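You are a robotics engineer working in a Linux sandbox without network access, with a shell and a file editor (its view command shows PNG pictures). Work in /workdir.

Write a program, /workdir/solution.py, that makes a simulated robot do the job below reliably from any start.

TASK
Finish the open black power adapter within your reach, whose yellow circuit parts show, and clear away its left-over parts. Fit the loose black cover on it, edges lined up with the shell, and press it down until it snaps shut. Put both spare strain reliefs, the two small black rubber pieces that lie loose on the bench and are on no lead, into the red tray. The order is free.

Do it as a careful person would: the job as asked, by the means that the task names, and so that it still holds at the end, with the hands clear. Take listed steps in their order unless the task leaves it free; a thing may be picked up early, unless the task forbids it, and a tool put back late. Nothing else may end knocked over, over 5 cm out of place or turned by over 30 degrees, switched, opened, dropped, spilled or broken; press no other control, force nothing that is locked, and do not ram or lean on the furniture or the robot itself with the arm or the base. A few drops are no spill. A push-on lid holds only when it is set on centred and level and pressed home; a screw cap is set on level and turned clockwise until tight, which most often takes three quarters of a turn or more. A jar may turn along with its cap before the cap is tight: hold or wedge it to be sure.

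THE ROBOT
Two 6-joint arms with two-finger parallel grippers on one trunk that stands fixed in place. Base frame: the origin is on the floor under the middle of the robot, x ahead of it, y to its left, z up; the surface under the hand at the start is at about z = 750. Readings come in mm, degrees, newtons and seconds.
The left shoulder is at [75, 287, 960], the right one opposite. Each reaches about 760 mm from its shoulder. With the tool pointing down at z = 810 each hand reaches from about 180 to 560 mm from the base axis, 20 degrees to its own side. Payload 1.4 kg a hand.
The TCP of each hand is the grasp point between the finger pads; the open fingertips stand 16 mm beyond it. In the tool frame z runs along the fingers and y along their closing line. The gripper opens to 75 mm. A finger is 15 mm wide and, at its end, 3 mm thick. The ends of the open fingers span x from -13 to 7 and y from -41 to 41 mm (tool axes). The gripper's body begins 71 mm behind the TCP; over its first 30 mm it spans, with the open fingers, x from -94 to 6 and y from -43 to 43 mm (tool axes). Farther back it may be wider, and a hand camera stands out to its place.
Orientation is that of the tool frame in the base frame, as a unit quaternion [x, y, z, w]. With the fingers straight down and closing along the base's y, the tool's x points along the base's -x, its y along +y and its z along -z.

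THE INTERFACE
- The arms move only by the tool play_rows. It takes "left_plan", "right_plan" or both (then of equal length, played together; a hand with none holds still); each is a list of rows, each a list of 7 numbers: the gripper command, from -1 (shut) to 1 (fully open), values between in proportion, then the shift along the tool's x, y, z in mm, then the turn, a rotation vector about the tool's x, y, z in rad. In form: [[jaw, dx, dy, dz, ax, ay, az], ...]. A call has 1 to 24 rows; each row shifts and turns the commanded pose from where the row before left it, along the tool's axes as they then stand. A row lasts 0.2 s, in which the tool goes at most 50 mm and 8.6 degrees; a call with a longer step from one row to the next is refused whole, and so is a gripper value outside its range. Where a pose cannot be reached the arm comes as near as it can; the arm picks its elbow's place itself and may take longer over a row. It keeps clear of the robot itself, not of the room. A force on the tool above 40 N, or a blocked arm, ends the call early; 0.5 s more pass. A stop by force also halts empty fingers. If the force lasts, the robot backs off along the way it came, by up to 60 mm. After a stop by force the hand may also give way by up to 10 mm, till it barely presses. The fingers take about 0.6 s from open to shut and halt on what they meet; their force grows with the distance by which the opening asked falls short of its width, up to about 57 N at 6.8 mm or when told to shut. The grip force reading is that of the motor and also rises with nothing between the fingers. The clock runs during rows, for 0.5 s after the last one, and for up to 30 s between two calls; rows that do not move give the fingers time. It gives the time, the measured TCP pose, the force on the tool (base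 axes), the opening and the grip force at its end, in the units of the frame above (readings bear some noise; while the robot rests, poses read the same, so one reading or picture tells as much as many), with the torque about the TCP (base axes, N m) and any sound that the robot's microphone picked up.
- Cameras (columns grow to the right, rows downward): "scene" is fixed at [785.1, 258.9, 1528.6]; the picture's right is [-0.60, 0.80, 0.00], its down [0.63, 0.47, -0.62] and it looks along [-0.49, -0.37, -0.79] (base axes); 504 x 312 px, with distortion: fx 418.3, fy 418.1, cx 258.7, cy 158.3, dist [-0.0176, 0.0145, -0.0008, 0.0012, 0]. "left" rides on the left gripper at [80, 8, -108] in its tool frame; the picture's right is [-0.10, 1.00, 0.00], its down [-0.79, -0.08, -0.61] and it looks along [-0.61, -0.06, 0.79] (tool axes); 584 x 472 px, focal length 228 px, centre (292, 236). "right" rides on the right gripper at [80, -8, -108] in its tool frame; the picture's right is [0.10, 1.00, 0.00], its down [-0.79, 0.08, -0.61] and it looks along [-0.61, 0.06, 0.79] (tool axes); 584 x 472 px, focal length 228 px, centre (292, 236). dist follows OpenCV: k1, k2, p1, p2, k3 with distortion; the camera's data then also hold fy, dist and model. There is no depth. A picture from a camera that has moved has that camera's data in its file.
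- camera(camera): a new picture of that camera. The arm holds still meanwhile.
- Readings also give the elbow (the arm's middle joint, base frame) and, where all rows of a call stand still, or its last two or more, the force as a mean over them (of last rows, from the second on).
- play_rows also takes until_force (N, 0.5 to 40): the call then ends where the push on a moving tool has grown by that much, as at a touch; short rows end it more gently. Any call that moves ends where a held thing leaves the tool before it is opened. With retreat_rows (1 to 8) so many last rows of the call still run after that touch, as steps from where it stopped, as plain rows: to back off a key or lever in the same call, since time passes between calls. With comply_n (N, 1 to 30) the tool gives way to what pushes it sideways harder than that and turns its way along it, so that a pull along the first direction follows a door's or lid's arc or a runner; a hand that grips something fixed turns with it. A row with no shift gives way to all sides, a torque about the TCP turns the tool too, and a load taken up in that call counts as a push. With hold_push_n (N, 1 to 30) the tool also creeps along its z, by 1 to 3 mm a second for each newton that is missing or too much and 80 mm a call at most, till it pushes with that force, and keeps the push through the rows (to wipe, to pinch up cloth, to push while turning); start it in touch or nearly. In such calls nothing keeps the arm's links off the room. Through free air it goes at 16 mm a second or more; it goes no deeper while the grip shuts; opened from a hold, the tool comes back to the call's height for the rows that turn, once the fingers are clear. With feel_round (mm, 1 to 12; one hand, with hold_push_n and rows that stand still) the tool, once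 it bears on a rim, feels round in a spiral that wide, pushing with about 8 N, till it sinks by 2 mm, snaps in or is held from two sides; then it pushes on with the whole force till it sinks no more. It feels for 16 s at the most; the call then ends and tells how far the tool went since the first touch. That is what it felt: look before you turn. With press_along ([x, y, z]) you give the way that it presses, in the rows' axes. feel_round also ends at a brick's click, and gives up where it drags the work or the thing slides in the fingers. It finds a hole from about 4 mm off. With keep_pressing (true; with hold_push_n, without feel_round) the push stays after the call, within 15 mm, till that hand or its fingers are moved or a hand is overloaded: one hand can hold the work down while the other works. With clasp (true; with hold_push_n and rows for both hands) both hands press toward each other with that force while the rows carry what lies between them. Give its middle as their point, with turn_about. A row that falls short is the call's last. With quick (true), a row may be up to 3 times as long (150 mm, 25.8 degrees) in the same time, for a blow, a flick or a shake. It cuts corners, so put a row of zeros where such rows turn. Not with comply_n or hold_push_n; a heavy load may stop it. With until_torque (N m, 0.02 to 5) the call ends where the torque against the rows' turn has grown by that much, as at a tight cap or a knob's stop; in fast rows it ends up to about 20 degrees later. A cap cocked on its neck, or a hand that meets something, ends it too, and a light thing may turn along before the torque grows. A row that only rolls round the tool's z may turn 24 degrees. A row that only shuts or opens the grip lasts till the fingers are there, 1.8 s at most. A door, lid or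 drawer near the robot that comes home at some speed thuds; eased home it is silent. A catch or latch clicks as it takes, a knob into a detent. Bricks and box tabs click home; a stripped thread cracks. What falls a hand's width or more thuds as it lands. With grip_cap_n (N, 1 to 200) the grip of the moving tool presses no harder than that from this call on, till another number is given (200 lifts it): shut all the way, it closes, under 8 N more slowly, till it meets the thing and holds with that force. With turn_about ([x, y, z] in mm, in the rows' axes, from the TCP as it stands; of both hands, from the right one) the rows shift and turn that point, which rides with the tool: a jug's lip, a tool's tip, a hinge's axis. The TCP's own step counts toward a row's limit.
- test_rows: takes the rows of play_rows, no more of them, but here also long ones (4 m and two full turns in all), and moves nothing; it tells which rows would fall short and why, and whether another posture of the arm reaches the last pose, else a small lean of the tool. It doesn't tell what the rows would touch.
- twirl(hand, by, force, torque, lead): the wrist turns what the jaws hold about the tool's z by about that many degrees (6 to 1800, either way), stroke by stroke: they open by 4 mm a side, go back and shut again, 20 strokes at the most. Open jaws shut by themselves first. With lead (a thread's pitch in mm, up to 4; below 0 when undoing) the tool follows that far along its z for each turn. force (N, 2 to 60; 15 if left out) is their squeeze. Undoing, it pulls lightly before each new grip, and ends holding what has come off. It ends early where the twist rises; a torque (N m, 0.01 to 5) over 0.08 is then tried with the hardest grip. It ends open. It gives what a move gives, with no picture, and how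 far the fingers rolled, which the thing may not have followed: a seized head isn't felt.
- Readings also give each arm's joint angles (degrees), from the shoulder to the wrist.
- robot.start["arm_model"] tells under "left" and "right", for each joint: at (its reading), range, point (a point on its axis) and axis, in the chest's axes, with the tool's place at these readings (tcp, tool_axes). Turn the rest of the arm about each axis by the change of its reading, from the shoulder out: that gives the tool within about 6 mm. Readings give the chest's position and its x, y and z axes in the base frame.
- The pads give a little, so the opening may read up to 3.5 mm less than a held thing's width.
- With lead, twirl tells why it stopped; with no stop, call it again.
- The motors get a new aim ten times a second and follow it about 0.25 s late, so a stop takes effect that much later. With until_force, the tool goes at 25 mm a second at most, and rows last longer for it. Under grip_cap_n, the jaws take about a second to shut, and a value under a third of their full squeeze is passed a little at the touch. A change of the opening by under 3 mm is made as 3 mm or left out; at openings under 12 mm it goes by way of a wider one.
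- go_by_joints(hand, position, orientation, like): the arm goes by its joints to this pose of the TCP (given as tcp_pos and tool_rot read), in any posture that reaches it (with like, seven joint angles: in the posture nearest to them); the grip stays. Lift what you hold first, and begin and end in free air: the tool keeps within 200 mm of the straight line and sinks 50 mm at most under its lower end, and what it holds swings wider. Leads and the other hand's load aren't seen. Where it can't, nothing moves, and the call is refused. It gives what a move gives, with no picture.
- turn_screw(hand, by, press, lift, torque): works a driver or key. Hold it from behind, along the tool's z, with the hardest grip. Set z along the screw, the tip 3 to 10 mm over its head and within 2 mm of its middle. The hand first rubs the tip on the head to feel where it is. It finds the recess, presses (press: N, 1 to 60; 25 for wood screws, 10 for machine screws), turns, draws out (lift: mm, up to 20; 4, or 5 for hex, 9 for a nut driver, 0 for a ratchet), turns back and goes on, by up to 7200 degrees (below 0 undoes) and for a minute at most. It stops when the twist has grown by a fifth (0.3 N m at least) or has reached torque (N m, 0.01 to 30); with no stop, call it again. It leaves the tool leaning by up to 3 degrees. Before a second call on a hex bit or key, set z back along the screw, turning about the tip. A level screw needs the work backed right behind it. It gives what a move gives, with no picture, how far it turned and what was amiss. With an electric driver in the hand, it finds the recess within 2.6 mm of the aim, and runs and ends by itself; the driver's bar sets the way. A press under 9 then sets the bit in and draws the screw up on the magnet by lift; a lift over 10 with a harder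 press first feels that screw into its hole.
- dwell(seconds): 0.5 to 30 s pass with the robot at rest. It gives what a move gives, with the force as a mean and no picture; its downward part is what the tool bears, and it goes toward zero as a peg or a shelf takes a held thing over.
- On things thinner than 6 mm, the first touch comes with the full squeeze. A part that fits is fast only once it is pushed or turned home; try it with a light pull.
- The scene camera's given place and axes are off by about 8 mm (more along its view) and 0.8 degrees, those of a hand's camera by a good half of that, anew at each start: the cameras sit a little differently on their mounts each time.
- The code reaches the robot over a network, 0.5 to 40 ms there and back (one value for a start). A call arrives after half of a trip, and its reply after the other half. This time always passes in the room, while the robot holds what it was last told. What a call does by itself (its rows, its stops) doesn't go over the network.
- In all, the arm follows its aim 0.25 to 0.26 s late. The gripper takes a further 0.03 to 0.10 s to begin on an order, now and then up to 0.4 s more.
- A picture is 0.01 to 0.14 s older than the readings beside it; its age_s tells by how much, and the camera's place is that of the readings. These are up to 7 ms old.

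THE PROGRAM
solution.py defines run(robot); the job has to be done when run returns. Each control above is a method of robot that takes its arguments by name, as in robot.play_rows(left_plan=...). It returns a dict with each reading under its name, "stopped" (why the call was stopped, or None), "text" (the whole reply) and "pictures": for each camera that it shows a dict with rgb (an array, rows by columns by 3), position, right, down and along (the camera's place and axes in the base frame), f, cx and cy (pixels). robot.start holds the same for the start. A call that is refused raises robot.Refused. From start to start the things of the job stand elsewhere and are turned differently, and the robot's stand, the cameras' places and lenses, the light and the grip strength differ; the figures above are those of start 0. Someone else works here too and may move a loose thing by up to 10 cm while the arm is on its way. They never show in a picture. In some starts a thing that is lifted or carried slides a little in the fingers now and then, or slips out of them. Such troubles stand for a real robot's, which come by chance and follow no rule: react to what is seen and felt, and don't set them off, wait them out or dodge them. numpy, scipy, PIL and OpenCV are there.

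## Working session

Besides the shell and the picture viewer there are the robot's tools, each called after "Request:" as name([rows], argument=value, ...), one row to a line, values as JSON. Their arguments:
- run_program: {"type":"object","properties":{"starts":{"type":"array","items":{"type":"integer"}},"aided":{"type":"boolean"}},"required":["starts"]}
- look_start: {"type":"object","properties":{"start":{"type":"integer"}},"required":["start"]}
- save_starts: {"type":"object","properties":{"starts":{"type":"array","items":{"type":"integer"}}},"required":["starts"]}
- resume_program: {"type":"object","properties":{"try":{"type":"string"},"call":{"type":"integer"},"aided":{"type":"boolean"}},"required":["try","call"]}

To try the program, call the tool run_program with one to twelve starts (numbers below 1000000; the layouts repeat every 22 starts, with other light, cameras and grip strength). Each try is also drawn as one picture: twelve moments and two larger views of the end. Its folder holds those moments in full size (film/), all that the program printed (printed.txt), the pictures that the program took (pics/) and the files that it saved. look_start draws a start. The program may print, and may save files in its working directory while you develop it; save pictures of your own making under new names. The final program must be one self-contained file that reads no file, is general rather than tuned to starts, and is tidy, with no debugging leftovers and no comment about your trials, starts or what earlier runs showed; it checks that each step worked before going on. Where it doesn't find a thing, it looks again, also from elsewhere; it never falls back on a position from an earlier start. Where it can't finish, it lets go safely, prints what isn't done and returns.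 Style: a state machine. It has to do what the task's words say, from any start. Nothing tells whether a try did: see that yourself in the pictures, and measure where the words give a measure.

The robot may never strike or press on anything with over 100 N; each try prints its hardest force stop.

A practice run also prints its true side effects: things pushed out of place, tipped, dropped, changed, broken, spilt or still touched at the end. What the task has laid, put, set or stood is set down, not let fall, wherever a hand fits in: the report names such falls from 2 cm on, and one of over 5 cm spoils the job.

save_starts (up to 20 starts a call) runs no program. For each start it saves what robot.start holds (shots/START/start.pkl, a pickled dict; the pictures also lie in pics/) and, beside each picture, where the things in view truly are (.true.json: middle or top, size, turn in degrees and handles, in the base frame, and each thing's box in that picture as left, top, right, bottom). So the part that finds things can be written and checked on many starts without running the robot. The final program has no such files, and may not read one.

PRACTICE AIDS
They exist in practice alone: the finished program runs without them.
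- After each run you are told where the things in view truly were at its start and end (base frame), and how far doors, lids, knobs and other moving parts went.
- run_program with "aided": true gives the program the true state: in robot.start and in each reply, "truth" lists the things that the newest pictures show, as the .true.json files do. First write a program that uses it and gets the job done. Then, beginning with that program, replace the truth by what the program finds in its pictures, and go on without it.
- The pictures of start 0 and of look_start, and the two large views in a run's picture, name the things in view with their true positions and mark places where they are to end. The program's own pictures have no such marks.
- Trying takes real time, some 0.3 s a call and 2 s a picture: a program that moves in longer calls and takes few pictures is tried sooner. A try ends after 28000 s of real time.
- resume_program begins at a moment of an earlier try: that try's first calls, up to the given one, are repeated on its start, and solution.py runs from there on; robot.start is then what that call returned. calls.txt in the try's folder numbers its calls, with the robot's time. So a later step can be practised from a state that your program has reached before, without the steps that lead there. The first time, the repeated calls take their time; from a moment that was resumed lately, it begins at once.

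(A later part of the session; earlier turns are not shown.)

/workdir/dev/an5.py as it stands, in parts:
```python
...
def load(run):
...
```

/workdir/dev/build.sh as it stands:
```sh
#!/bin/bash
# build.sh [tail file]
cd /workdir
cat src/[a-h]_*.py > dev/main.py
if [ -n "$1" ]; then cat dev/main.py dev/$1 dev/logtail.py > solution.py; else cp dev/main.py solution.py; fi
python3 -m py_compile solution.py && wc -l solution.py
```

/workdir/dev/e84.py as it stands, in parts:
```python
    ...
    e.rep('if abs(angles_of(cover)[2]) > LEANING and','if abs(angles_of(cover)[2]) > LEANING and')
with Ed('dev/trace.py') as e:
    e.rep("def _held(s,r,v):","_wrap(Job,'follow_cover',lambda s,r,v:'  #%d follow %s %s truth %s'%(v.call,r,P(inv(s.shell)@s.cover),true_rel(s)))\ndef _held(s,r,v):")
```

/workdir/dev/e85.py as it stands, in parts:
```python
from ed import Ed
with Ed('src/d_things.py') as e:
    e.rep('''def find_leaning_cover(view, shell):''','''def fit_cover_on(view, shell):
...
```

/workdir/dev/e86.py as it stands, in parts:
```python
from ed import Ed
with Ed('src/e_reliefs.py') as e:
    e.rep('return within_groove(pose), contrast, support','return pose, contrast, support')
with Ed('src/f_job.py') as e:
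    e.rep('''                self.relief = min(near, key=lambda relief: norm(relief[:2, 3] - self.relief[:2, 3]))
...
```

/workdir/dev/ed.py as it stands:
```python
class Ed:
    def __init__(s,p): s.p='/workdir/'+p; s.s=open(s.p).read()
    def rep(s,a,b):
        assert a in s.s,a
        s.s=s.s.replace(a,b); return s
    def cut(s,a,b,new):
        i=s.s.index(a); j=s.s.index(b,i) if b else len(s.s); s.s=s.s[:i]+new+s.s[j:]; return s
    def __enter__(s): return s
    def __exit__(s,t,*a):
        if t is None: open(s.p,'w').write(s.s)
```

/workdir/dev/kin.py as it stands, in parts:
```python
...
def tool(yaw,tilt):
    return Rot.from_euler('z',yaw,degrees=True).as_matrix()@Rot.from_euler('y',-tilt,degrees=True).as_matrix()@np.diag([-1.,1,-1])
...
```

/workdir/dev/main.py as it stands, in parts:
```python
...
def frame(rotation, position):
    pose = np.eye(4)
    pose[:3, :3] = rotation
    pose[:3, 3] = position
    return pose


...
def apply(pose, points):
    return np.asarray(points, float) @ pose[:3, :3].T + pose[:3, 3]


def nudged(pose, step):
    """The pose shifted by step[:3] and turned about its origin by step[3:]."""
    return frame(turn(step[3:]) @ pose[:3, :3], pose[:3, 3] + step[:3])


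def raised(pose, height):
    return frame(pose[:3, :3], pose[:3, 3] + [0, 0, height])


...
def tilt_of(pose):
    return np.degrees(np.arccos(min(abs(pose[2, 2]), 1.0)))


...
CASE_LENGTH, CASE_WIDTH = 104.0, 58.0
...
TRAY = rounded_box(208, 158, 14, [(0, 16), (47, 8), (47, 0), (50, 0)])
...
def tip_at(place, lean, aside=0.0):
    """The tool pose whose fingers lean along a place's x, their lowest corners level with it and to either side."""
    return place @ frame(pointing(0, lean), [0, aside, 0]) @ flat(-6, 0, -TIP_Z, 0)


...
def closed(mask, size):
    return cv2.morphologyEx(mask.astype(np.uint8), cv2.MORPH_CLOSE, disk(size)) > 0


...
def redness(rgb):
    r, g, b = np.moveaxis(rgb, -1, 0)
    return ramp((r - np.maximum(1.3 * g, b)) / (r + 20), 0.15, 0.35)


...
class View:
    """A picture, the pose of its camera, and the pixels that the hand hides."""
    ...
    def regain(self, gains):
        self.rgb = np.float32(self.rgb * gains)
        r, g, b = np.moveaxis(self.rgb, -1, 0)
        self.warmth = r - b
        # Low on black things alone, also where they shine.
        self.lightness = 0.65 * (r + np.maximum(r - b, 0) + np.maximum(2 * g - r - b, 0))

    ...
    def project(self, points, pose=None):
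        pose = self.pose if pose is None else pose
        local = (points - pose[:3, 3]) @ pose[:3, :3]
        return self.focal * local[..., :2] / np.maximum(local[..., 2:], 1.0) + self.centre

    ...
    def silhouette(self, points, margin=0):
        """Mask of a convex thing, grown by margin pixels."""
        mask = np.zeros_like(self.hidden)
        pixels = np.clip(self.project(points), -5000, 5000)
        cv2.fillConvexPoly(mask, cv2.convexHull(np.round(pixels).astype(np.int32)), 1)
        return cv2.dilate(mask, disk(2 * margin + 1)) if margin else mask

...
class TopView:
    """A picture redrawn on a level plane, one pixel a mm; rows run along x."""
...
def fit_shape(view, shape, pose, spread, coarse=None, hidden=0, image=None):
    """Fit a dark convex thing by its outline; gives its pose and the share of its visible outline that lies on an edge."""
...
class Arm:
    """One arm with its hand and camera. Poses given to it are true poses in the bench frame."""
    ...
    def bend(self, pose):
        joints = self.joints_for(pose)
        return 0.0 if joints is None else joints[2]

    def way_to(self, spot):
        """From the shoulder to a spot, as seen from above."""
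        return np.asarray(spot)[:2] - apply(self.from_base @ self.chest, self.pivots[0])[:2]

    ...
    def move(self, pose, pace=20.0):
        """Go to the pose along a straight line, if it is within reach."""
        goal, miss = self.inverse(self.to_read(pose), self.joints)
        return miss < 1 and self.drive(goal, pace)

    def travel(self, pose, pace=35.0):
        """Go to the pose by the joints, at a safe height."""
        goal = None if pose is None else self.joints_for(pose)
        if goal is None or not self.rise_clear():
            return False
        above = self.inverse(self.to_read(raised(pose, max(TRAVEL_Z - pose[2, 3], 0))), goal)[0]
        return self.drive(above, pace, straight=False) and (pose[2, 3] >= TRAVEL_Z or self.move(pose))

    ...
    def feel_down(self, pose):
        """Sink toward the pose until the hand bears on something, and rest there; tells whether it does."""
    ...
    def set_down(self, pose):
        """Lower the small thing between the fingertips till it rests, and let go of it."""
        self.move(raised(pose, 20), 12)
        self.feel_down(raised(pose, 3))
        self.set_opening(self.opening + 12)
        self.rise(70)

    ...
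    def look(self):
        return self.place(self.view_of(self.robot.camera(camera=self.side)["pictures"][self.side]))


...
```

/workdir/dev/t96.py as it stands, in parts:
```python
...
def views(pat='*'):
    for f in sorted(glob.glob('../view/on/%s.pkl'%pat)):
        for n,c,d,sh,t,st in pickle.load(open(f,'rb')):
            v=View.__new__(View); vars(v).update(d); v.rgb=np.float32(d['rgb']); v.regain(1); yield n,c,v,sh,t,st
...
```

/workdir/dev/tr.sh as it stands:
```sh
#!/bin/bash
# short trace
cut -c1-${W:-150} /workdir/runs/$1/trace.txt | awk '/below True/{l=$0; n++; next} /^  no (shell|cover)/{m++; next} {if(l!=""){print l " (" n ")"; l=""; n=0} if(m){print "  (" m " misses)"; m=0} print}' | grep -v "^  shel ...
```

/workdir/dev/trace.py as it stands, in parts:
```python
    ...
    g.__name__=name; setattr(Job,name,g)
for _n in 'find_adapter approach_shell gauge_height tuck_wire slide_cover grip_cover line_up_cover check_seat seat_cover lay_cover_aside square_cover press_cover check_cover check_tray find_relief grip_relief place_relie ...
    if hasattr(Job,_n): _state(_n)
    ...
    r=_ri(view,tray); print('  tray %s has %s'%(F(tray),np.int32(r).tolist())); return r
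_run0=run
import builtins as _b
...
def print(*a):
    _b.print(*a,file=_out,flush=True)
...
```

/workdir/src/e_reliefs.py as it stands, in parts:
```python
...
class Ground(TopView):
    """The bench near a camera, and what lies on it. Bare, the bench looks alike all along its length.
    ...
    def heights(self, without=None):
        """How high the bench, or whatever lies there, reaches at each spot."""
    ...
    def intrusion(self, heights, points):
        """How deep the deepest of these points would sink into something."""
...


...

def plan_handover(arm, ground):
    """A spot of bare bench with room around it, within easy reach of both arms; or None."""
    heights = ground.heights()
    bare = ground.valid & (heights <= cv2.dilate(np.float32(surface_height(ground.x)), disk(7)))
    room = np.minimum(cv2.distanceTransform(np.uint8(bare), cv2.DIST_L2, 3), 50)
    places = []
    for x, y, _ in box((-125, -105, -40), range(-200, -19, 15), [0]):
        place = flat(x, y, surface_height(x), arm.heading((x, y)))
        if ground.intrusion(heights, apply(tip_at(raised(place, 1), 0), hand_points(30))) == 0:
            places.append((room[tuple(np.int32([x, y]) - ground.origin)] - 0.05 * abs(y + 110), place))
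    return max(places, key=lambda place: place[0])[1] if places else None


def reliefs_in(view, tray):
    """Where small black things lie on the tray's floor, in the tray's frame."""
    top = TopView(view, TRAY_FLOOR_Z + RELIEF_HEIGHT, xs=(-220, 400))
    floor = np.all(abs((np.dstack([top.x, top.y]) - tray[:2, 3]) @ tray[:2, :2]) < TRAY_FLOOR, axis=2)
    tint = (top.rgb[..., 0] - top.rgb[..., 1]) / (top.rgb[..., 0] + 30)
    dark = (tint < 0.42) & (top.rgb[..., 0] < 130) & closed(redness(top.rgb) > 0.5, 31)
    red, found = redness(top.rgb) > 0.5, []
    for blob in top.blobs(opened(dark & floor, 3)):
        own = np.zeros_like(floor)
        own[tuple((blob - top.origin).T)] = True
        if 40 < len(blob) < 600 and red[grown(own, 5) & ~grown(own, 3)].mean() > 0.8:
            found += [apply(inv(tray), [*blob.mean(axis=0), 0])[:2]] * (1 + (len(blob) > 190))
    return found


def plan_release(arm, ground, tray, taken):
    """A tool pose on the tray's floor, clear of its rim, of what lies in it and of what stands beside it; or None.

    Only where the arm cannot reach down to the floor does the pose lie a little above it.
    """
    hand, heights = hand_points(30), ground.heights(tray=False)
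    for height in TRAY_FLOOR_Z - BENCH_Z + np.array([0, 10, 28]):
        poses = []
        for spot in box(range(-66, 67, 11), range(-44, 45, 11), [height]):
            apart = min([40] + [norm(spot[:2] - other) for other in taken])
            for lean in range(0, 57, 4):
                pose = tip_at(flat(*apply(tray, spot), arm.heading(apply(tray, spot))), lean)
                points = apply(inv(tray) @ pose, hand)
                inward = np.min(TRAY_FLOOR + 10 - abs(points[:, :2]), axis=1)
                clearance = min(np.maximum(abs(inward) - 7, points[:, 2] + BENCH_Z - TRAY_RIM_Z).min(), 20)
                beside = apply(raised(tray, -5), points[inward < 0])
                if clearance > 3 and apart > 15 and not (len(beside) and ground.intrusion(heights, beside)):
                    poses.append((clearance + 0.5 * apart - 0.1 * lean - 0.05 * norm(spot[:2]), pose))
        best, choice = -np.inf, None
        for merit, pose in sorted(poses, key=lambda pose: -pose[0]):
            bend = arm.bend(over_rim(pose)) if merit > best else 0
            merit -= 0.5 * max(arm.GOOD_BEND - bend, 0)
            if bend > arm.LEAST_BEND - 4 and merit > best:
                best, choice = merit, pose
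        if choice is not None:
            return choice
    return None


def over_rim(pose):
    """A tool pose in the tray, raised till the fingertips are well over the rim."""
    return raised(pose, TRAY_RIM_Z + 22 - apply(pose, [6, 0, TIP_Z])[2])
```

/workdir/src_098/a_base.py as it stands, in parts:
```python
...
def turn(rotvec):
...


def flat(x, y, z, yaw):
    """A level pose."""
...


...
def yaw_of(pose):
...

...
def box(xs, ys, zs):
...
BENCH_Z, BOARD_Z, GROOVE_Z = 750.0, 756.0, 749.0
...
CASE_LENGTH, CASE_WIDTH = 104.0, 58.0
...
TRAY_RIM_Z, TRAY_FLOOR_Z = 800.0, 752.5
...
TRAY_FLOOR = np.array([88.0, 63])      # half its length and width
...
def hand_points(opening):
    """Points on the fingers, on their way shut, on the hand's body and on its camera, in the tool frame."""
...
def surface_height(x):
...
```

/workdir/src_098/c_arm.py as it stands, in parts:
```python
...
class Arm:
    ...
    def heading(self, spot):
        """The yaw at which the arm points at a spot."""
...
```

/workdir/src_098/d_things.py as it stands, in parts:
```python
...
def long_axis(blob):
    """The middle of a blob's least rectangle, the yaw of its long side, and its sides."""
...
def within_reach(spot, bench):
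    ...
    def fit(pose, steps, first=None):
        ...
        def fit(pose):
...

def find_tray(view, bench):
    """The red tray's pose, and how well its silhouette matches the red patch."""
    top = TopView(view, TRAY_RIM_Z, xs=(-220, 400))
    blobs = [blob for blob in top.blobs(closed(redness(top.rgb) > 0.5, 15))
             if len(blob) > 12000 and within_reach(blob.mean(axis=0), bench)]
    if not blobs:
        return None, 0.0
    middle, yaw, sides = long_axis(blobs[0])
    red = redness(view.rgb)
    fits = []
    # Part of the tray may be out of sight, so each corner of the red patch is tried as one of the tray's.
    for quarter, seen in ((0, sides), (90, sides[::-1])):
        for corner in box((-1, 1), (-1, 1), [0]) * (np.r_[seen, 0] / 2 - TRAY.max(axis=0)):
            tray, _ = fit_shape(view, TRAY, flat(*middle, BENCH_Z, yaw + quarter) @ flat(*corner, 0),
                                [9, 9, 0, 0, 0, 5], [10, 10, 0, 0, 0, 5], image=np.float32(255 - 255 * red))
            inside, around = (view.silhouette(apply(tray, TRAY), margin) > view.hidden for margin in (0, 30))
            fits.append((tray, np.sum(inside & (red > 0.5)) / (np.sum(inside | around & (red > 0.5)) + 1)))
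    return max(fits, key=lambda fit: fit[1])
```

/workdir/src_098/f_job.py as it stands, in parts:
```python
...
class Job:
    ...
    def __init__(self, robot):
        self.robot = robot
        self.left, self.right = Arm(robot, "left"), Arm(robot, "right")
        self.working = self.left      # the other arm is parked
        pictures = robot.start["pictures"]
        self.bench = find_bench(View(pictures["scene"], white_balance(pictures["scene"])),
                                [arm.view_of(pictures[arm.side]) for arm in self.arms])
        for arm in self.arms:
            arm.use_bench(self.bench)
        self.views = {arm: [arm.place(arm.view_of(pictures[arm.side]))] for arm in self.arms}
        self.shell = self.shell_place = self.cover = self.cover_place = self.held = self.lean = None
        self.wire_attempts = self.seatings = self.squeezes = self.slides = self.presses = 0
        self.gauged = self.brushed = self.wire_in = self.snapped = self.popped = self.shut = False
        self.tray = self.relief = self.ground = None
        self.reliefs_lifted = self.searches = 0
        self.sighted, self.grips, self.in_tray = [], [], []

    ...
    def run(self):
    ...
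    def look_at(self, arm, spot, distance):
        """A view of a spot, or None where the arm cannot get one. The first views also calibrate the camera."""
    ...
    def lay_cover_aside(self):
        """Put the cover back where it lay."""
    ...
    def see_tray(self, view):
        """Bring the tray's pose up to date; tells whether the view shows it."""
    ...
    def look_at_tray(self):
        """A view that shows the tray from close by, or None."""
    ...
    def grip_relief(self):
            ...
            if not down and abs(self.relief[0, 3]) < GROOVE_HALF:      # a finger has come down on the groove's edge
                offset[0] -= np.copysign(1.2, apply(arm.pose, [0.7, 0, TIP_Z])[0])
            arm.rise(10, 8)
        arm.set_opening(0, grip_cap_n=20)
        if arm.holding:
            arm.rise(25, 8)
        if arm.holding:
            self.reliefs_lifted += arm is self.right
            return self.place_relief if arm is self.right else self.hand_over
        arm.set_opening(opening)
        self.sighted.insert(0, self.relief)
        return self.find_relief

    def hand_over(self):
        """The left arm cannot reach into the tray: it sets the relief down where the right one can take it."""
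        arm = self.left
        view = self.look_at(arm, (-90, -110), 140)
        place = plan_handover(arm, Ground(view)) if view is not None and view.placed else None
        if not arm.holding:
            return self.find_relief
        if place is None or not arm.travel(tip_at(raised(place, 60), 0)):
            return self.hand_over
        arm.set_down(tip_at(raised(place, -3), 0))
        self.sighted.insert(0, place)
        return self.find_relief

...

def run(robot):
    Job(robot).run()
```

```bash
cd /workdir/dev; cat > e87.py <<'E'
from ed import Ed
with Ed('src/e_reliefs.py') as e:
    e.rep('ground.heights(tray=False)','ground.heights()')
with Ed('src/f_job.py') as e:
    e.cut('    def hand_over(self):','\n\ndef run(robot)','''    def set_relief_aside(self):
        """Set the relief down on bare bench that both arms reach: the left one cannot reach into the tray."""
        arm = self.working
        for spot in ((-90, -110), (-90, -170), (-110, -50)):
            view = self.look_at(arm, spot, 140)
            place = plan_set_aside(arm, Ground(view)) if view is not None and view.placed else None
            if arm.holding and place is not None and arm.travel(tip_at(raised(place, 60), 0)):
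                arm.set_down(tip_at(raised(place, -3), 0))
                self.sighted.insert(0, place)
            if not arm.holding:
                return self.find_relief
        return self.set_relief_aside

    def place_relief(self):
        """Set the relief down on the tray's floor."""
        arm = self.right
        view = self.look_at_tray()
        if not arm.holding:
            return self.check_tray
        if view is None:
            return self.place_relief
        ground, taken = Ground(view), reliefs_in(view, self.tray)
        pose = plan_release(arm, ground, self.tray, taken)
        if pose is None or not arm.travel(over_rim(pose)) or not self.see_tray(arm.look()):
            return self.place_relief
        pose = plan_release(arm, ground, self.tray, taken)
        if pose is None or not arm.move(over_rim(pose)):
            return self.place_relief
        arm.set_down(pose)
        return self.check_tray
''')
    e.rep('self.hand_over','self.set_relief_aside')
    e.rep('''        for arm in self.arms:
            if arm.holding:
                arm.feel_down(raised(arm.pose, -120))
''','''        if self.working.holding and self.working.opening > CASE_WIDTH / 2:
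            self.lay_cover_aside()
        elif self.working.holding:
            self.set_relief_aside()
        for arm in self.arms:
            if arm.holding:
                arm.feel_down(raised(arm.pose, -120))
''')
with Ed('src/e_reliefs.py') as e:
    e.rep('plan_handover','plan_set_aside')
with Ed('dev/trace.py') as e:
    e.rep('drag_cover hand_over','drag_cover set_relief_aside')
    e.rep('_run0=run','''_pr=plan_release
def plan_release(a,g,tray,taken):
    p=_pr(a,g,tray,taken); print('  release',p is not None and '%s lean %d bend %d'%(apply(inv(tray)@p,[6,0,16]),tilt_of(p),a.bend(over_rim(p)))); return p
_run0=run''')
E
python3 e87.py; ./build.sh trace.py; cat t81.py | head -30; cat > t103.py <<'E'
import pickle,sys,time,numpy as np
np.set_printoptions(precision=1,suppress=True,linewidth=200)
from main import *
log=pickle.load(open('/workdir/runs/098_start278/log.pkl','rb'))
class R: start=log[0][2]
st=pickle.load(open('/workdir/runs/098_start278/state210.pkl','rb'))
arm=Arm(R,'right'); vars(arm).update(st[2][1]); tray=st[1]['tray']
d=[d for d in pickle.load(open('/workdir/runs/098_start278/views.pkl','rb')) if d['call']>=211][0]
v=View.__new__(View); vars(v).update(d); v.rgb=np.float32(v.rgb); v.regain(1)
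g=Ground(v); H=g.heights()
cv2.imwrite('/workdir/view/m.png',np.hstack([np.uint8(np.clip(g.rgb*g.valid[...,None],0,255))[...,::-1],cv2.cvtColor(np.uint8(np.clip((H-745)*4,0,255)),cv2.COLOR_GRAY2BGR)]))
for dx,dy in ((0,-100),(0,-70),(0,-30),(0,0),(0,30),(0,60),(40,50),(0,90)):
    t=nudged(tray,np.r_[dx,dy,0,0,0,0.]); t0=time.time()
    out=[]
    taken=[]
    for k in range(2):
        p=plan_release(arm,g,t,taken)
        if p is None: out.append(None); break
        s=apply(inv(t)@p,[6,0,16]); taken.append(s[:2]); out.append((s,int(tilt_of(p)),int(arm.bend(over_rim(p)))))
    print(dx,dy,int(norm(arm.way_to(t[:2,3]))),out,'%.1fs'%(time.time()-t0))
E
python3 t103.py
```

```text
1989 solution.py
import re,glob,numpy as np
for f in sorted(glob.glob('/workdir/runs/0[789]*/trace.txt')+glob.glob('/workdir/runs/1*/trace.txt')):
    if f.split('/')[3]<__import__('sys').argv[1]: continue
    L=open(f).read().split('\n'); out=[]; last=None; st=None
    for l in L:
        if l.startswith('=='): prev,st=st,l.split()[1]
        m=re.search(r'below (\w+) rel \[(.*?)\]',l)
        if m: last=(m[1][0],np.array(m[2].split(),float))
        m=re.search(r'truth \[(.*?)\] yaw (-?\d+) tilt (\d+)',l)
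        if m and st=='check_cover' and prev=='seat_cover' and last:
            t=np.array(m[1].split(),float); out.append('%s m%.1f t%.1f d%+.1f y%.1f z%.1f'%(last[0],last[1][0],t[0],t[0]-last[1][0],t[1],t[2])); last=None
    if out: print(f.split('/')[3],' | '.join(out))
0 -100 590 [(array([33. ,  0. ,  2.5]), 31, 65), (array([33. , 33. ,  2.5]), 36, 64)] 4.6s
0 -70 616 [(array([ 33. , -11. ,   2.5]), 36, 64), (array([33. , 33. ,  2.5]), 43, 69)] 5.9s
0 -30 651 [(array([ 33. , -11. ,   2.5]), 43, 65), (array([33. , 33. ,  2.5]), 43, 51)] 7.5s
0 0 678 [(array([ 33. , -11. ,   2.5]), 43, 49), (array([33. , 11. ,  2.5]), 43, 40)] 7.7s
0 30 705 [(array([ 33. , -11. ,  12.5]), 48, 41), (array([ 44. , -22. ,  12.5]), 43, 39)] 16.4s
0 60 732 [(array([ 55. , -22. ,  30.5]), 51, 51), None] 32.6s
40 50 740 [None] 16.2s
0 90 759 [None] 16.1s
```

```bash
cd /workdir/dev; cat > e87.py <<'E'
from ed import Ed
with Ed('src/e_reliefs.py') as e:
    e.cut('    hand, heights = hand_points(30), ground.heights()','def over_rim','''    heights, heading = ground.heights(), arm.heading(tray[:2, 3])
    for height in TRAY_FLOOR_Z - BENCH_Z + np.array([0, 10, 28]):
        spots, poses = box(range(-66, 67, 6), range(-48, 49, 6), [height]), []
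        apart = np.min([np.full(len(spots), 40)] + [norm(spots[:, :2] - other, axis=1) for other in taken], axis=0)
        far = apply(tray, spots) @ turn([0, 0, heading])[:, 0]
        for lean in range(0, 57, 4):
            points = spots[:, None] + apply(tip_at(flat(0, 0, 0, heading - yaw_of(tray)), lean), hand_points(24))
            inward = np.min(TRAY_FLOOR + 10 - abs(points[..., :2]), axis=2)
            clearance = np.maximum(abs(inward) - 7, points[..., 2] + BENCH_Z - TRAY_RIM_Z).min(axis=1)
            beside = apply(raised(tray, -5), points + [0, 0, 100] * (inward[..., None] > 0))
            free = (clearance > 3) & (apart > 15) & (ground.intrusion(heights, beside) == 0)
            merit = np.minimum(clearance, 20) + 0.5 * apart - 0.1 * lean - 0.05 * norm(spots[:, :2], axis=1)
            for k in {np.where(free, merit - haste * far, -np.inf).argmax() for haste in (0, 0.3, 3)}:
                pose = tip_at(flat(*apply(tray, spots[k]), heading), lean)
                bend = min(arm.bend(over_rim(pose)), arm.GOOD_BEND) if free[k] else 0
                if bend > arm.LEAST_BEND - 4:
                    poses.append((merit[k] + 0.5 * bend, pose))
        if poses:
            return max(poses, key=lambda pose: pose[0])[1]
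    return None


''')
    e.rep('merit - haste * far, -np.inf).argmax() for haste in','merit - weight * far, -np.inf).argmax() for weight in')
E
python3 e87.py; ./build.sh trace.py; python3 t103.py
```

```text
1987 solution.py
0 -100 590 [(array([30. , -6. ,  2.5]), 32, 65), (array([36. , 30. ,  2.5]), 36, 66)] 1.8s
0 -70 616 [(array([18. , -6. ,  2.5]), 43, 74), (array([30. , 36. ,  2.5]), 43, 67)] 1.6s
0 -30 651 [(array([30. , -6. ,  2.5]), 44, 62), (array([30. , 36. ,  2.5]), 44, 47)] 2.0s
0 0 678 [(array([30. , -6. ,  2.5]), 43, 45), (array([30. , 12. ,  2.5]), 43, 36)] 2.0s
0 30 705 [(array([ 42. , -24. ,  12.5]), 48, 52), (array([42. , -6. , 12.5]), 48, 45)] 3.6s
0 60 732 [(array([ 48. , -24. ,  30.5]), 51, 47), None] 4.4s
40 50 740 [(array([ 54. , -30. ,  30.5]), 55, 57), None] 4.1s
0 90 759 [None] 2.0s
```

View /workdir/view/m.png

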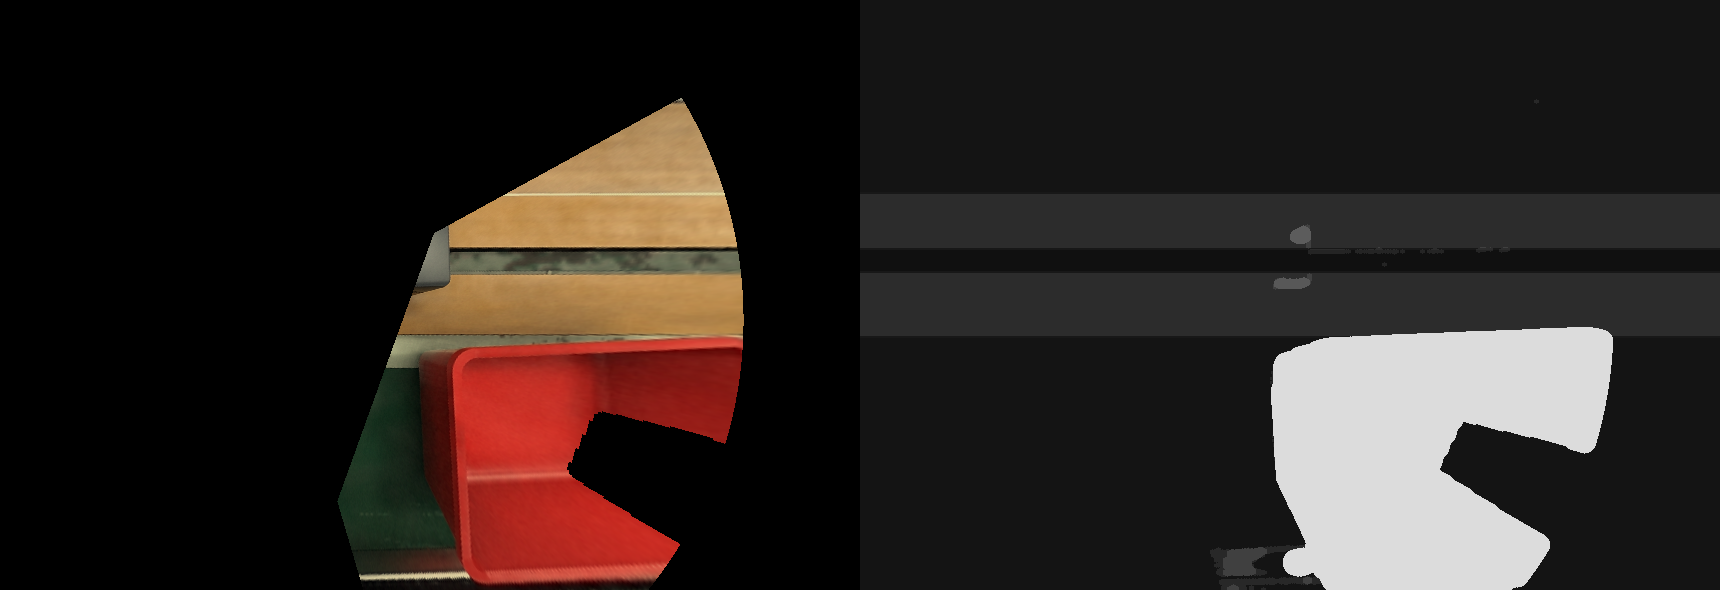

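```bash
cd /workdir/dev; cat > e87.py <<'E'
from ed import Ed
with Ed('src/e_reliefs.py') as e:
    e.cut('def plan_release(','def over_rim','''def room_at_tray(points, tray, adapter):
    """How far these points of the tray's frame keep from its wall; nothing if they meet the bench or the adapter."""
    inward = np.min(TRAY_FLOOR + 10 - abs(points[..., :2]), axis=-1)
    room = np.maximum(abs(inward) - 7, points[..., 2] + BENCH_Z - TRAY_RIM_Z)
    points = apply(tray, points)
    blocked = (inward < 0) & (points[..., 2] < surface_height(points[..., 0]) + 4)
    if adapter is not None:
        blocked |= np.all(abs(apply(inv(adapter), points)) < [CASE_LENGTH / 2 + 8, CASE_WIDTH / 2 + 25, 42], axis=-1)
    return np.where(blocked, 0, room).min(axis=-1)


def plan_release(arm, tray, taken, adapter):
    """A tool pose on the tray's floor, clear of what lies there, or a little higher if the arm is too short; or None."""
    heading = arm.heading(tray[:2, 3])
    for height in (0, 10, 28):
        spots, poses = box(range(-66, 67, 6), range(-48, 49, 6), [TRAY_FLOOR_Z - BENCH_Z + height]), []
        apart = np.min([np.full(len(spots), 40)] + [norm(spots[:, :2] - other, axis=1) for other in taken], axis=0)
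        far = apply(tray, spots) @ turn([0, 0, heading])[:, 0]
        for lean in range(0, 57, 4):
            hand = apply(tip_at(flat(0, 0, 0, heading - yaw_of(tray)), lean), hand_points(24))
            room = room_at_tray(spots[:, None] + hand, tray, adapter)
            free = (room > 3) & (apart + height > 20)
            merit = np.minimum(room, 20) + 0.5 * apart - 0.1 * lean - 0.05 * norm(spots[:, :2], axis=1)
            for k in {np.where(free, merit - weight * far, -np.inf).argmax() for weight in (0, 0.3, 3)}:
                pose = tip_at(flat(*apply(tray, spots[k]), heading), lean)
                bend = min(arm.bend(over_rim(pose)), arm.GOOD_BEND) if free[k] else 0
                if bend > arm.LEAST_BEND - 4:
                    poses.append((merit[k] + 0.5 * bend, pose))
        if poses:
            return max(poses, key=lambda pose: pose[0])[1]
    return None


''')
with Ed('src/f_job.py') as e:
    e.rep('ground, taken = Ground(view), reliefs_in(view, self.tray)','taken = reliefs_in(view, self.tray)')
    e.rep('plan_release(arm, ground, self.tray, taken)','plan_release(arm, self.tray, taken, self.shell)')
with Ed('dev/trace.py') as e:
    e.rep('plan_release(a,g,tray,taken)','plan_release(a,tray,taken,g)')
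    e.rep('_pr(a,g,tray,taken)','_pr(a,tray,taken,g)')
E
python3 e87.py; ./build.sh trace.py; sed -i "s/plan_release(arm,g,t,taken)/plan_release(arm,t,taken,st[1]['shell'])/" t103.py; python3 t103.py; cat res.py; cat xq.py; cat q.sh
```

```text
1993 solution.py
0 -100 590 [(array([30. , -6. ,  2.5]), 32, 65), (array([36. , 30. ,  2.5]), 36, 66)] 1.2s
0 -70 616 [(array([18. , -6. ,  2.5]), 43, 74), (array([30. , 36. ,  2.5]), 43, 67)] 1.3s
0 -30 651 [(array([30. , -6. ,  2.5]), 44, 62), (array([30. , 36. ,  2.5]), 44, 47)] 1.3s
0 0 678 [(array([30. , -6. ,  2.5]), 43, 45), (array([42. , 30. , 12.5]), 48, 50)] 2.1s
0 30 705 [(array([ 42. , -24. ,  12.5]), 48, 52), (array([ 42. , -12. ,  12.5]), 48, 48)] 3.9s
0 60 732 [(array([ 54. , -24. ,  30.5]), 51, 51), (array([54. , -0. , 30.5]), 55, 53)] 4.6s
40 50 740 [(array([ 54. , -30. ,  30.5]), 55, 57), (array([ 54. , -30. ,  30.5]), 55, 57)] 5.5s
0 90 759 [None] 2.3s
import glob as _glob
def resumed(robot,run,call=None):
    if call is None:
        clocks={int(l.split()[0]):float(l.split()[1]) for l in open(f'/workdir/runs/{run}/calls.txt') if l[0].isdigit()}
        calls=[int(f.split('state')[-1][:-4]) for f in _glob.glob(f'/workdir/runs/{run}/state*.pkl')]
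        call=min(calls,key=lambda c:abs(clocks.get(c,0)-robot.start['clock']))
    name,J,A=_pickle.load(open(f'/workdir/runs/{run}/state{call}.pkl','rb')); print('resumed at',call,name)
    job=Job.__new__(Job); vars(job).update(J); job.robot=robot; arms=[]
    for d in A:
        a=Arm.__new__(Arm); vars(a).update(d); a.robot=robot; arms.append(a)
    job.left,job.right=arms; job.working=arms[J.get('_w','right' if name.endswith(('relief','tray')) else 'left')=='right']; job.grips=J.get('grips',[]); job.views={a:[] for a in arms}
    return job,getattr(job,name)
def seat_test(job,x,press=True):
    job.SEAT_X=x; arm=job.left; state=job.line_up_cover
    while state!=job.check_cover: state=state()
    job.see_cover_on_shell(arm.look())
    if press: press_test(job,(10,20,25))
def _run0(robot):
    Q=open('/workdir/dev/queue.txt').read().split('\n'); open('/workdir/dev/queue.txt','w').write('\n'.join(Q[1:]))
    run,code=Q[0].split(' ',1); print('EXP',Q[0]); job,state=resumed(robot,run); exec(code,globals(),dict(job=job,arm=job.left,state=state,robot=robot))
#!/bin/bash
for r in "$@"; do cat /workdir/runs/${r}_start*/trace.txt | grep -v "^\[\|^==\|^resumed\|^calls\|feel True" | awk '/below/{l=$0; next} {if(l!=""){print l; l=""} print}' | sed 's/| adapter/|/; s/True //' | cut -c1-150; done
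```

```bash
cd /workdir/dev; cat trace.py res.py xq.py > tail.py; ./build.sh tail.py; echo '098_start278 exec("for _ in range(20):\n  state=state and state()"); job.withdraw(); print(job.in_tray)' > queue.txt; W=190 ./tr.sh 098_start282 60 | sed -n 8,50p
```

```text
2013 solution.py
== tuck_wire #45
== grip_cover #47
  grip 57.4
  seeming [-18.   -0.6 755.3   0.   -0.1   1.9]
== line_up_cover #69
  #122 below True rel [ 0.   0.2 37.6  0.1  0.   0.1] shell (-16.7 -0.6 753.8 y1.9) (4)
== seat_cover #122
  #152 below True rel [ 3.2  0.2 27.   0.  -0.5  1.9] shell (-19.1 -0.3 754.1 y-0.0) (1)
== line_up_cover #152
  #166 below False rel [-1.5 -0.  42.7  0.2  0.2 -0. ] shell (-19.1 -0.3 754.1 y-0.0)
  #172 below True rel [ 0.7  1.8 41.   0.   0.   2.4] shell (-20.4 -1.9 753.6 y-2.4) (1)
  #194 below False rel [-0.3  0.1 38.6  0.  -0.   0.1] shell (-20.4 -1.9 753.6 y-2.4)
  #196 below False rel [-0.3  0.1 38.6  0.  -0.1  0.1] shell (-20.4 -1.9 753.6 y-2.4)
== lay_cover_aside #196
  feel True tip z 764.4
== find_adapter #209
== approach_shell #213
== tuck_wire #217
== grip_cover #219
  grip 57.4
  seeming [-21.2   0.7 755.1   0.   -0.1   0.1]
== line_up_cover #240
  #254 below True rel [ 0.7  0.5 40.3  0.1 -0.6  0.1] shell (-21.2 -1.1 754.4 y0.1) (2)
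== seat_cover #254
  #265 below False rel [-0.4  0.3 26.2  0.1 -0.1 -0. ] shell (-21.2 -1.1 754.4 y0.1)
  #272 below True rel [ 0.4 -0.3 26.7 -0.1 -0.3 -0.1] shell (-21.2 -0.6 754.5 y0.1) (1)
== check_cover #274
  #275 on shell [ 0.1 -0.1 21.5 -3.  -3.2 -0.6] truth [-0.7  0.7 21.5] yaw 0 tilt 4 | adapter [485.0, 16.0] -135 0
== square_cover #275
  grip 57.7
  #290 on shell [ 0.3  0.1 20.4  0.  -3.5 -0.4] truth [ 0.   0.  20.5] yaw 0 tilt 3 | adapter [485.0, 17.0] -135 0
== slide_cover #290
  creep failed [ 2.   0.5 -1.4 -0.1  0.4 -0.1] F3.1
== check_cover #356
  #357 on shell [ 0.7  0.2 20.4  0.1 -3.5 -0.6] truth [ 0.   0.  20.5] yaw 0 tilt 3 | adapter [486.0, 16.0] -135 0
== square_cover #357
  grip 57.7
  #378 on shell [ 0.  -0.  18.5  0.6 -0.3  0. ] truth [ 0.   0.  19.5] yaw 0 tilt 0 | adapter [486.0, 16.0] -135 0
== press_cover #378
  feel True tip z 792.7
   #399 play_rows: heard: snap
== check_cover #402
  #403 on shell [ 0.   0.  17.4  0.1 -0.1  0. ] truth [ 0.   0.  18.5] yaw 0 tilt 0 | adapter [486.0, 16.0] -135 0
```

Request:
resume_program(try="098_start278", call=207, aided=true)

```text
start 278: the program ran to its end; ended at 363 s after 156 calls; force stops 0; side effects: none; picture: runs/099_start278/film.png
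truly, at the start (base frame, mm): closed power adapter middle [489.0, -57.0, 772.0], turned -133.0 degrees; spare strain relief middle [292.0, -112.0, 754.0], turned -8.0 degrees; red reject tray middle [656.0, -150.0, 775.0], turned -133.0 degrees; spare strain relief middle [440.0, -171.0, 760.0], turned -17.0 degrees; white rag middle [220.0, -202.0, 762.0], its own corners [[306.0, -182.0, 760.0], [252.0, -208.0, 753.0], [191.0, -297.0, 758.0], [138.0, -111.0, 742.0]], 49% lying open; output lead middle [420.0, 28.0, 756.0]; strain relief middle [435.0, -29.0, 773.0], turned -133.0 degrees; white rag middle [366.0, -435.0, 764.0], its own corners [[446.0, -399.0, 755.0], [387.0, -423.0, 751.0], [265.0, -493.0, 753.0], [365.0, -313.0, 751.0]], 40% lying open; coiled lead middle [471.0, 109.0, 755.0], turned 47.0 degrees; plug lead middle [496.0, 155.0, 752.0]; adapter cover middle [559.0, 7.0, 765.0], turned -135.0 degrees; barrel plug middle [547.0, 189.0, 755.0], turned -135.0 degrees
truly, at the end (base frame, mm): closed power adapter middle [489.0, -58.0, 772.0], turned -133.0 degrees; spare strain relief middle [699.0, -99.0, 766.0], turned -62.0 degrees; red reject tray middle [714.0, -83.0, 775.0], turned -132.0 degrees; spare strain relief middle [699.0, -96.0, 758.0], turned -67.0 degrees; white rag middle [220.0, -202.0, 762.0], its own corners [[306.0, -182.0, 760.0], [252.0, -208.0, 753.0], [191.0, -297.0, 758.0], [138.0, -111.0, 742.0]], 49% lying open; white rag middle [366.0, -435.0, 764.0], its own corners [[446.0, -399.0, 755.0], [387.0, -423.0, 751.0], [265.0, -493.0, 753.0], [365.0, -313.0, 751.0]], 40% lying open; desk fan middle [449.0, 578.0, 879.0], turned 130.0 degrees; adapter cover middle [489.0, -58.0, 784.0], turned -133.0 degrees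; strain relief middle [436.0, -29.0, 773.0], turned -133.0 degrees; desk fan cord middle [260.0, 665.0, 727.0]; output lead middle [420.0, 28.0, 756.0]; desk fan speed dial middle [499.0, 620.0, 767.0], turned to 0.0 degrees (shut 0.0, open 120.0)
truly, parts that move: desk fan speed dial turns from 0 (shut) to 120 (open) degrees: 0 at the start, 0 to 0 on the way, 0 at the end; desk fan vanes turns from 0 (shut) to 180 (open) degrees: -0 at the start, -0 to -0 on the way, -0 at the end
calls 157 pictures 19
```

```bash
cd /workdir/dev; W=190 ./tr.sh 099_start278 60; cat > t104.py <<'E'
import pickle,sys,numpy as np
log=pickle.load(open('/workdir/runs/%s/log.pkl'%sys.argv[1],'rb'))
last=None
for i,(n,k,r) in enumerate(log):
    for t in r.get('truth') or []:
        if 'tray' in t['name']:
            c=(t['centre'],t['yaw'],t.get('tilt'))
            if c!=last: print(i,n,c); last=c
if len(sys.argv)>2:
  for i in range(*map(int,sys.argv[2].split(','))):
    n,k,r=log[i]; print(i,n,r.get('right_tcp_pos'),r.get('right_ft_force'),r.get('right_width'))
E
python3 t104.py 099_start278 1,30
```

```text
EXP 098_start278 exec("for _ in range(20):\n  state=state and state()"); job.withdraw(); print(job.in_tray)
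resumed at 207 place_relief
== place_relief #0
  tray (153.5 36.1 750.0 y-87.3) has []
  release [30.  -6.   2.5] lean 43 bend 45
  release [-30.    6.    2.5] lean 43 bend 45
  feel True tip z 759.4
== check_tray #21
  tray (156.2 42.9 750.0 y-87.3) has [[18, 1]]
== find_relief #25
  relief True (-116.6 -274.3 754.0 y-56.2) right
== grip_relief #35
  plan lean 0 open 26 skew -180
  refit (-116.1 -274.2 754.0 y-53.2) c46 s0.84
  refit (-115.8 -274.6 754.0 y-53.6) c44 s0.87
  feel True tip z 751.3
  refit (-115.6 -274.9 754.0 y-53.2) c36 s0.81
  #69 bottom True clear 1.2 in hand [1.6 1.3]
  feel True tip z 751.7
  refit (-115.5 -275.6 754.0 y-53.1) c36 s0.91
  #83 bottom True clear 1.3 in hand [ 7.2 -2.3]
  feel True tip z 751.8
  refit (-115.3 -275.8 754.0 y-52.8) c41 s0.95
  #99 bottom True clear 1.6 in hand [11.8 -5.1]
  grip 8.4
== place_relief #101
  tray (156.7 41.7 750.0 y-87.1) has [[18, 1]]
  release [ 42.  -24.   12.5] lean 48 bend 64
  no tray
== place_relief #107
  tray (156.2 41.4 750.0 y-87.2) has [[18, 1]]
  release [ 42.  -24.   12.5] lean 48 bend 64
  no tray
== place_relief #113
  tray (156.2 41.6 750.0 y-87.3) has [[18, 2]]
  release [ 42.  -24.   12.5] lean 48 bend 64
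  release [-30.    6.    2.5] lean 43 bend 39
  feel True tip z 759.9
== check_tray #150
  tray (160.6 49.7 750.0 y-86.6) has [[9, 6], [9, 6]]
[array([9.8, 7. ]), array([9.8, 7. ])]
calls 157 pictures 19
0 start ([701.0, -87.0, 775.0], -132.0, 0)
14 play_rows ([701.0, -86.0, 775.0], -132.0, 0)
15 play_rows ([703.0, -86.0, 775.0], -132.0, 0)
16 play_rows ([704.0, -86.0, 775.0], -132.0, 0)
17 play_rows ([704.0, -85.0, 775.0], -132.0, 0)
18 play_rows ([706.0, -85.0, 775.0], -132.0, 0)
126 play_rows ([708.0, -84.0, 775.0], -132.0, 0)
128 play_rows ([709.0, -84.0, 775.0], -132.0, 0)
129 play_rows ([710.0, -84.0, 775.0], -132.0, 0)
130 play_rows ([711.0, -83.0, 775.0], -132.0, 0)
141 play_rows ([712.0, -83.0, 775.0], -132.0, 0)
142 play_rows ([713.0, -83.0, 775.0], -132.0, 0)
143 play_rows ([714.0, -83.0, 775.0], -132.0, 0)
144 play_rows ([713.0, -83.0, 775.0], -132.0, 0)
148 play_rows ([714.0, -83.0, 775.0], -132.0, 0)
1 play_rows [443.0, -168.0, 858.8] [-4.5, -1.7, -1.7] 9.0
2 play_rows [588.9, -162.9, 873.3] [-2.4, 0.2, 0.9] 9.0
3 camera None None None
4 play_rows [674.5, -107.5, 857.8] [-13.5, -4.5, 0.1] 9.0
5 play_rows [673.8, -107.7, 834.1] [-8.5, -3.0, 0.7] 9.0
6 camera None None None
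7 play_rows [669.0, -107.4, 831.8] [-6.2, -2.3, -0.8] 9.0
8 play_rows [671.0, -105.4, 783.5] [1.0, -0.5, -0.2] 9.0
9 play_rows [672.3, -105.6, 783.3] [-2.3, -1.5, 1.1] 9.0
10 play_rows [672.4, -105.0, 779.5] [-14.9, -3.9, 1.6] 9.0
11 play_rows [673.4, -104.9, 779.3] [-0.5, -1.0, 1.5] 9.0
12 play_rows [673.1, -105.8, 775.8] [2.9, 1.0, 1.2] 9.0
13 play_rows [672.5, -105.2, 773.8] [-7.2, -2.7, 3.3] 9.0
14 play_rows [673.0, -105.2, 774.2] [1.8, 0.6, 2.6] 9.0
15 play_rows [674.7, -104.8, 773.3] [-13.1, -3.2, 4.5] 9.0
16 play_rows [675.4, -104.1, 773.4] [-9.7, -3.5, 5.0] 9.0
17 play_rows [676.3, -104.7, 773.3] [-8.3, -3.3, 4.4] 9.0
18 play_rows [677.9, -103.7, 773.1] [-9.9, -3.7, 5.2] 9.0
19 play_rows [678.7, -104.1, 774.8] [4.1, 1.2, 0.4] 9.0
20 play_rows [678.6, -104.0, 774.6] [2.9, 1.2, -0.1] 21.0
21 play_rows [677.4, -104.4, 840.8] [3.4, -0.2, -2.7] 21.0
22 play_rows [678.5, -104.1, 844.1] [5.7, 1.0, -0.7] 75.0
23 play_rows [677.0, -104.6, 856.2] [-0.2, 0.5, -2.7] 75.0
24 play_rows [618.5, -113.8, 862.1] [11.2, 3.0, -1.4] 75.0
25 camera None None None
26 play_rows [618.1, -114.4, 861.7] [5.9, 2.2, 0.0] 75.0
27 play_rows [618.1, -114.3, 861.8] [6.6, 1.4, -0.6] 75.0
28 play_rows [416.5, -63.7, 893.4] [-0.9, -0.8, -2.6] 75.0
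29 camera None None None
```

View /workdir/runs/099_start278/film.png

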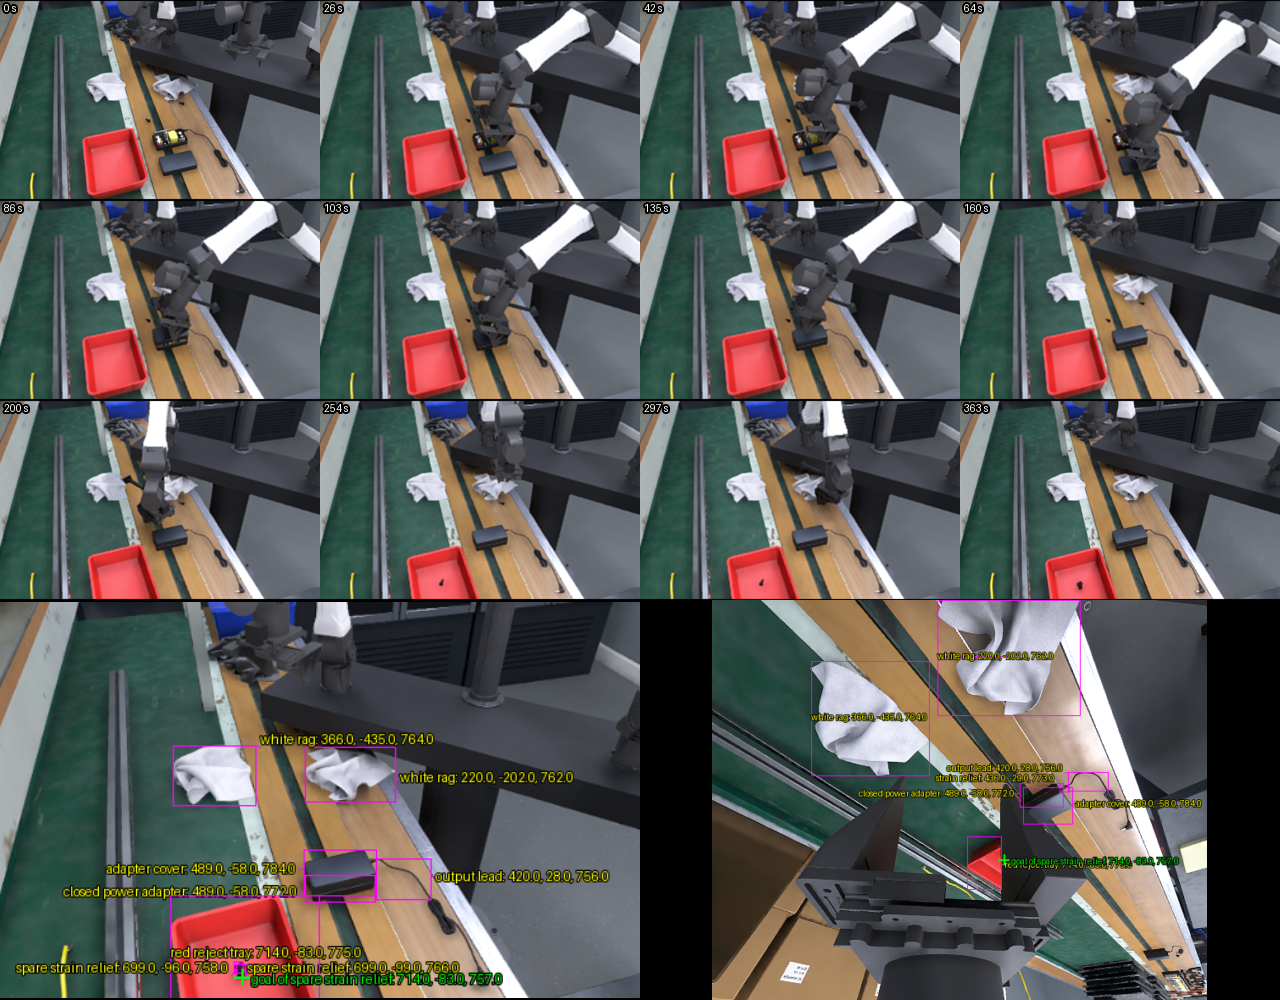

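```bash
cd /workdir/dev; cat > e87.py <<'E'
from ed import Ed
with Ed('src/e_reliefs.py') as e:
    e.rep('''on the tray's floor, in the tray's frame."""''','''on the tray's floor."""''')
    e.rep('''found += [apply(inv(tray), [*blob.mean(axis=0), 0])[:2]] *''','''found += [blob.mean(axis=0)] *''')
    e.rep('''        apart = np.min([np.full(len(spots), 40)] + [norm(spots[:, :2] - other, axis=1) for other in taken], axis=0)
        far = apply(tray, spots) @ turn([0, 0, heading])[:, 0]
''','''        places = apply(tray, spots)
        apart = np.min([np.full(len(spots), 40)] + [norm(places[:, :2] - other, axis=1) for other in taken], axis=0)
        far = places @ turn([0, 0, heading])[:, 0]
''')
    e.rep('flat(*apply(tray, spots[k]), heading)','flat(*places[k], heading)')
with Ed('src/d_things.py') as e:
    e.cut('def find_tray(',None,'''def fit_tray(view, tray):
    """Fit the tray; gives its pose, and how well its silhouette matches the red patch."""
    red = redness(view.rgb)
    tray, _ = fit_shape(view, TRAY, tray, [9, 9, 0, 0, 0, 5], [10, 10, 0, 0, 0, 5], image=np.float32(255 - 255 * red))
    inside, around = (view.silhouette(apply(tray, TRAY), margin) > view.hidden for margin in (0, 30))
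    return tray, np.sum(inside & (red > 0.5)) / (np.sum(inside | around & (red > 0.5)) + 1)


def find_tray(view, bench):
    """The red tray's pose, or None, and its match."""
    top = TopView(view, TRAY_RIM_Z, xs=(-220, 400))
    blobs = [blob for blob in top.blobs(closed(redness(top.rgb) > 0.5, 15))
             if len(blob) > 12000 and within_reach(blob.mean(axis=0), bench)]
    if not blobs:
        return None, 0.0
    middle, yaw, sides = long_axis(blobs[0])
    fits = []
    # Part of the tray may be out of sight, so each corner of the red patch is tried as one of the tray's.
    for quarter, seen in ((0, sides), (90, sides[::-1])):
        for corner in box((-1, 1), (-1, 1), [0]) * (np.r_[seen, 0] / 2 - TRAY.max(axis=0)):
            fits.append(fit_tray(view, flat(*middle, BENCH_Z, yaw + quarter) @ flat(*corner, 0)))
    return max(fits, key=lambda fit: fit[1])
''')
E
python3 e87.py; ./build.sh trace.py; cat > t105.py <<'E'
import pickle,sys,time,numpy as np
np.set_printoptions(precision=1,suppress=True,linewidth=200)
from main import *
run=sys.argv[1]
V=[d for d in pickle.load(open('/workdir/runs/%s/views.pkl'%run,'rb')) if 'tray' in d]
last=None; ims=[]
for d in V:
    v=View.__new__(View); vars(v).update(d); v.rgb=np.float32(v.rgb); v.regain(1)
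    if last is not None:
        t,s=fit_tray(v,last); t2,s2=fit_tray(v,nudged(last,np.r_[0,50.,0,0,0,0]))
        print(d['call'],v.placed,'lean %d z %d'%(tilt_of(v.tool),v.tool[2,3]),'found',d['tray'][:2,3],'refit',t[:2,3],'%.2f'%s,'| from 50 off',t2[:2,3],'%.2f'%s2)
        if tilt_of(v.tool)>42:
            im=np.uint8(np.clip(v.rgb,0,255))[...,::-1].copy(); cv2.polylines(im,[cv2.convexHull(np.int32(v.project(apply(t,TRAY))))],True,(0,255,0)); ims.append(im)
    last=d['tray']
if ims: cv2.imwrite('/workdir/view/m.png',np.hstack(ims[:2]))
E
python3 t105.py 099_start278;  python3 t105.py 098_start277
```

```text
1998 solution.py
6 True lean 43 z 834 found [152.4  36.1] refit [152.4  36.1] 0.94 | from 50 off [150.6  81.8] 0.68
25 True lean 39 z 862 found [156.2  42.9] refit [156.2  42.9] 0.91 | from 50 off [156.2  42.9] 0.91
104 True lean 39 z 863 found [156.7  41.7] refit [156.7  41.7] 0.90 | from 50 off [156.7  41.7] 0.90
107 True lean 47 z 837 found [156.7  41.7] refit [156.2  41.8] 0.92 | from 50 off [156.2  41.8] 0.92
110 True lean 40 z 863 found [156.2  41.4] refit [156.2  41.4] 0.90 | from 50 off [156.2  41.4] 0.90
113 True lean 48 z 840 found [156.2  41.4] refit [158.8  41.9] 0.93 | from 50 off [158.7  41.9] 0.93
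116 True lean 39 z 861 found [156.2  41.6] refit [156.2  41.6] 0.90 | from 50 off [156.2  41.6] 0.90
119 True lean 47 z 840 found [158.8  42. ] refit [159.  42.] 0.93 | from 50 off [158.9  42. ] 0.93
154 True lean 39 z 860 found [160.6  49.7] refit [160.6  49.7] 0.92 | from 50 off [160.6  49.7] 0.92
303 True lean 31 z 869 found [176.3 -50. ] refit [176.3 -50. ] 0.92 | from 50 off [176.4   1.7] 0.63
306 True lean 31 z 843 found [176.3 -54. ] refit [176.3 -52. ] 0.94 | from 50 off [176.1  -0.3] 0.67
326 True lean 32 z 871 found [178.2 -45.9] refit [178.2 -45.9] 0.93 | from 50 off [178.2 -46. ] 0.93
398 True lean 31 z 870 found [178.  -46.8] refit [178.  -46.8] 0.92 | from 50 off [178.1  -7.4] 0.65
401 True lean 31 z 844 found [178.3 -46.5] refit [178.3 -46.5] 0.93 | from 50 off [178.2  28.8] 0.58
419 True lean 31 z 872 found [179.  -44.7] refit [179.  -44.7] 0.93 | from 50 off [179.  -44.7] 0.93
```

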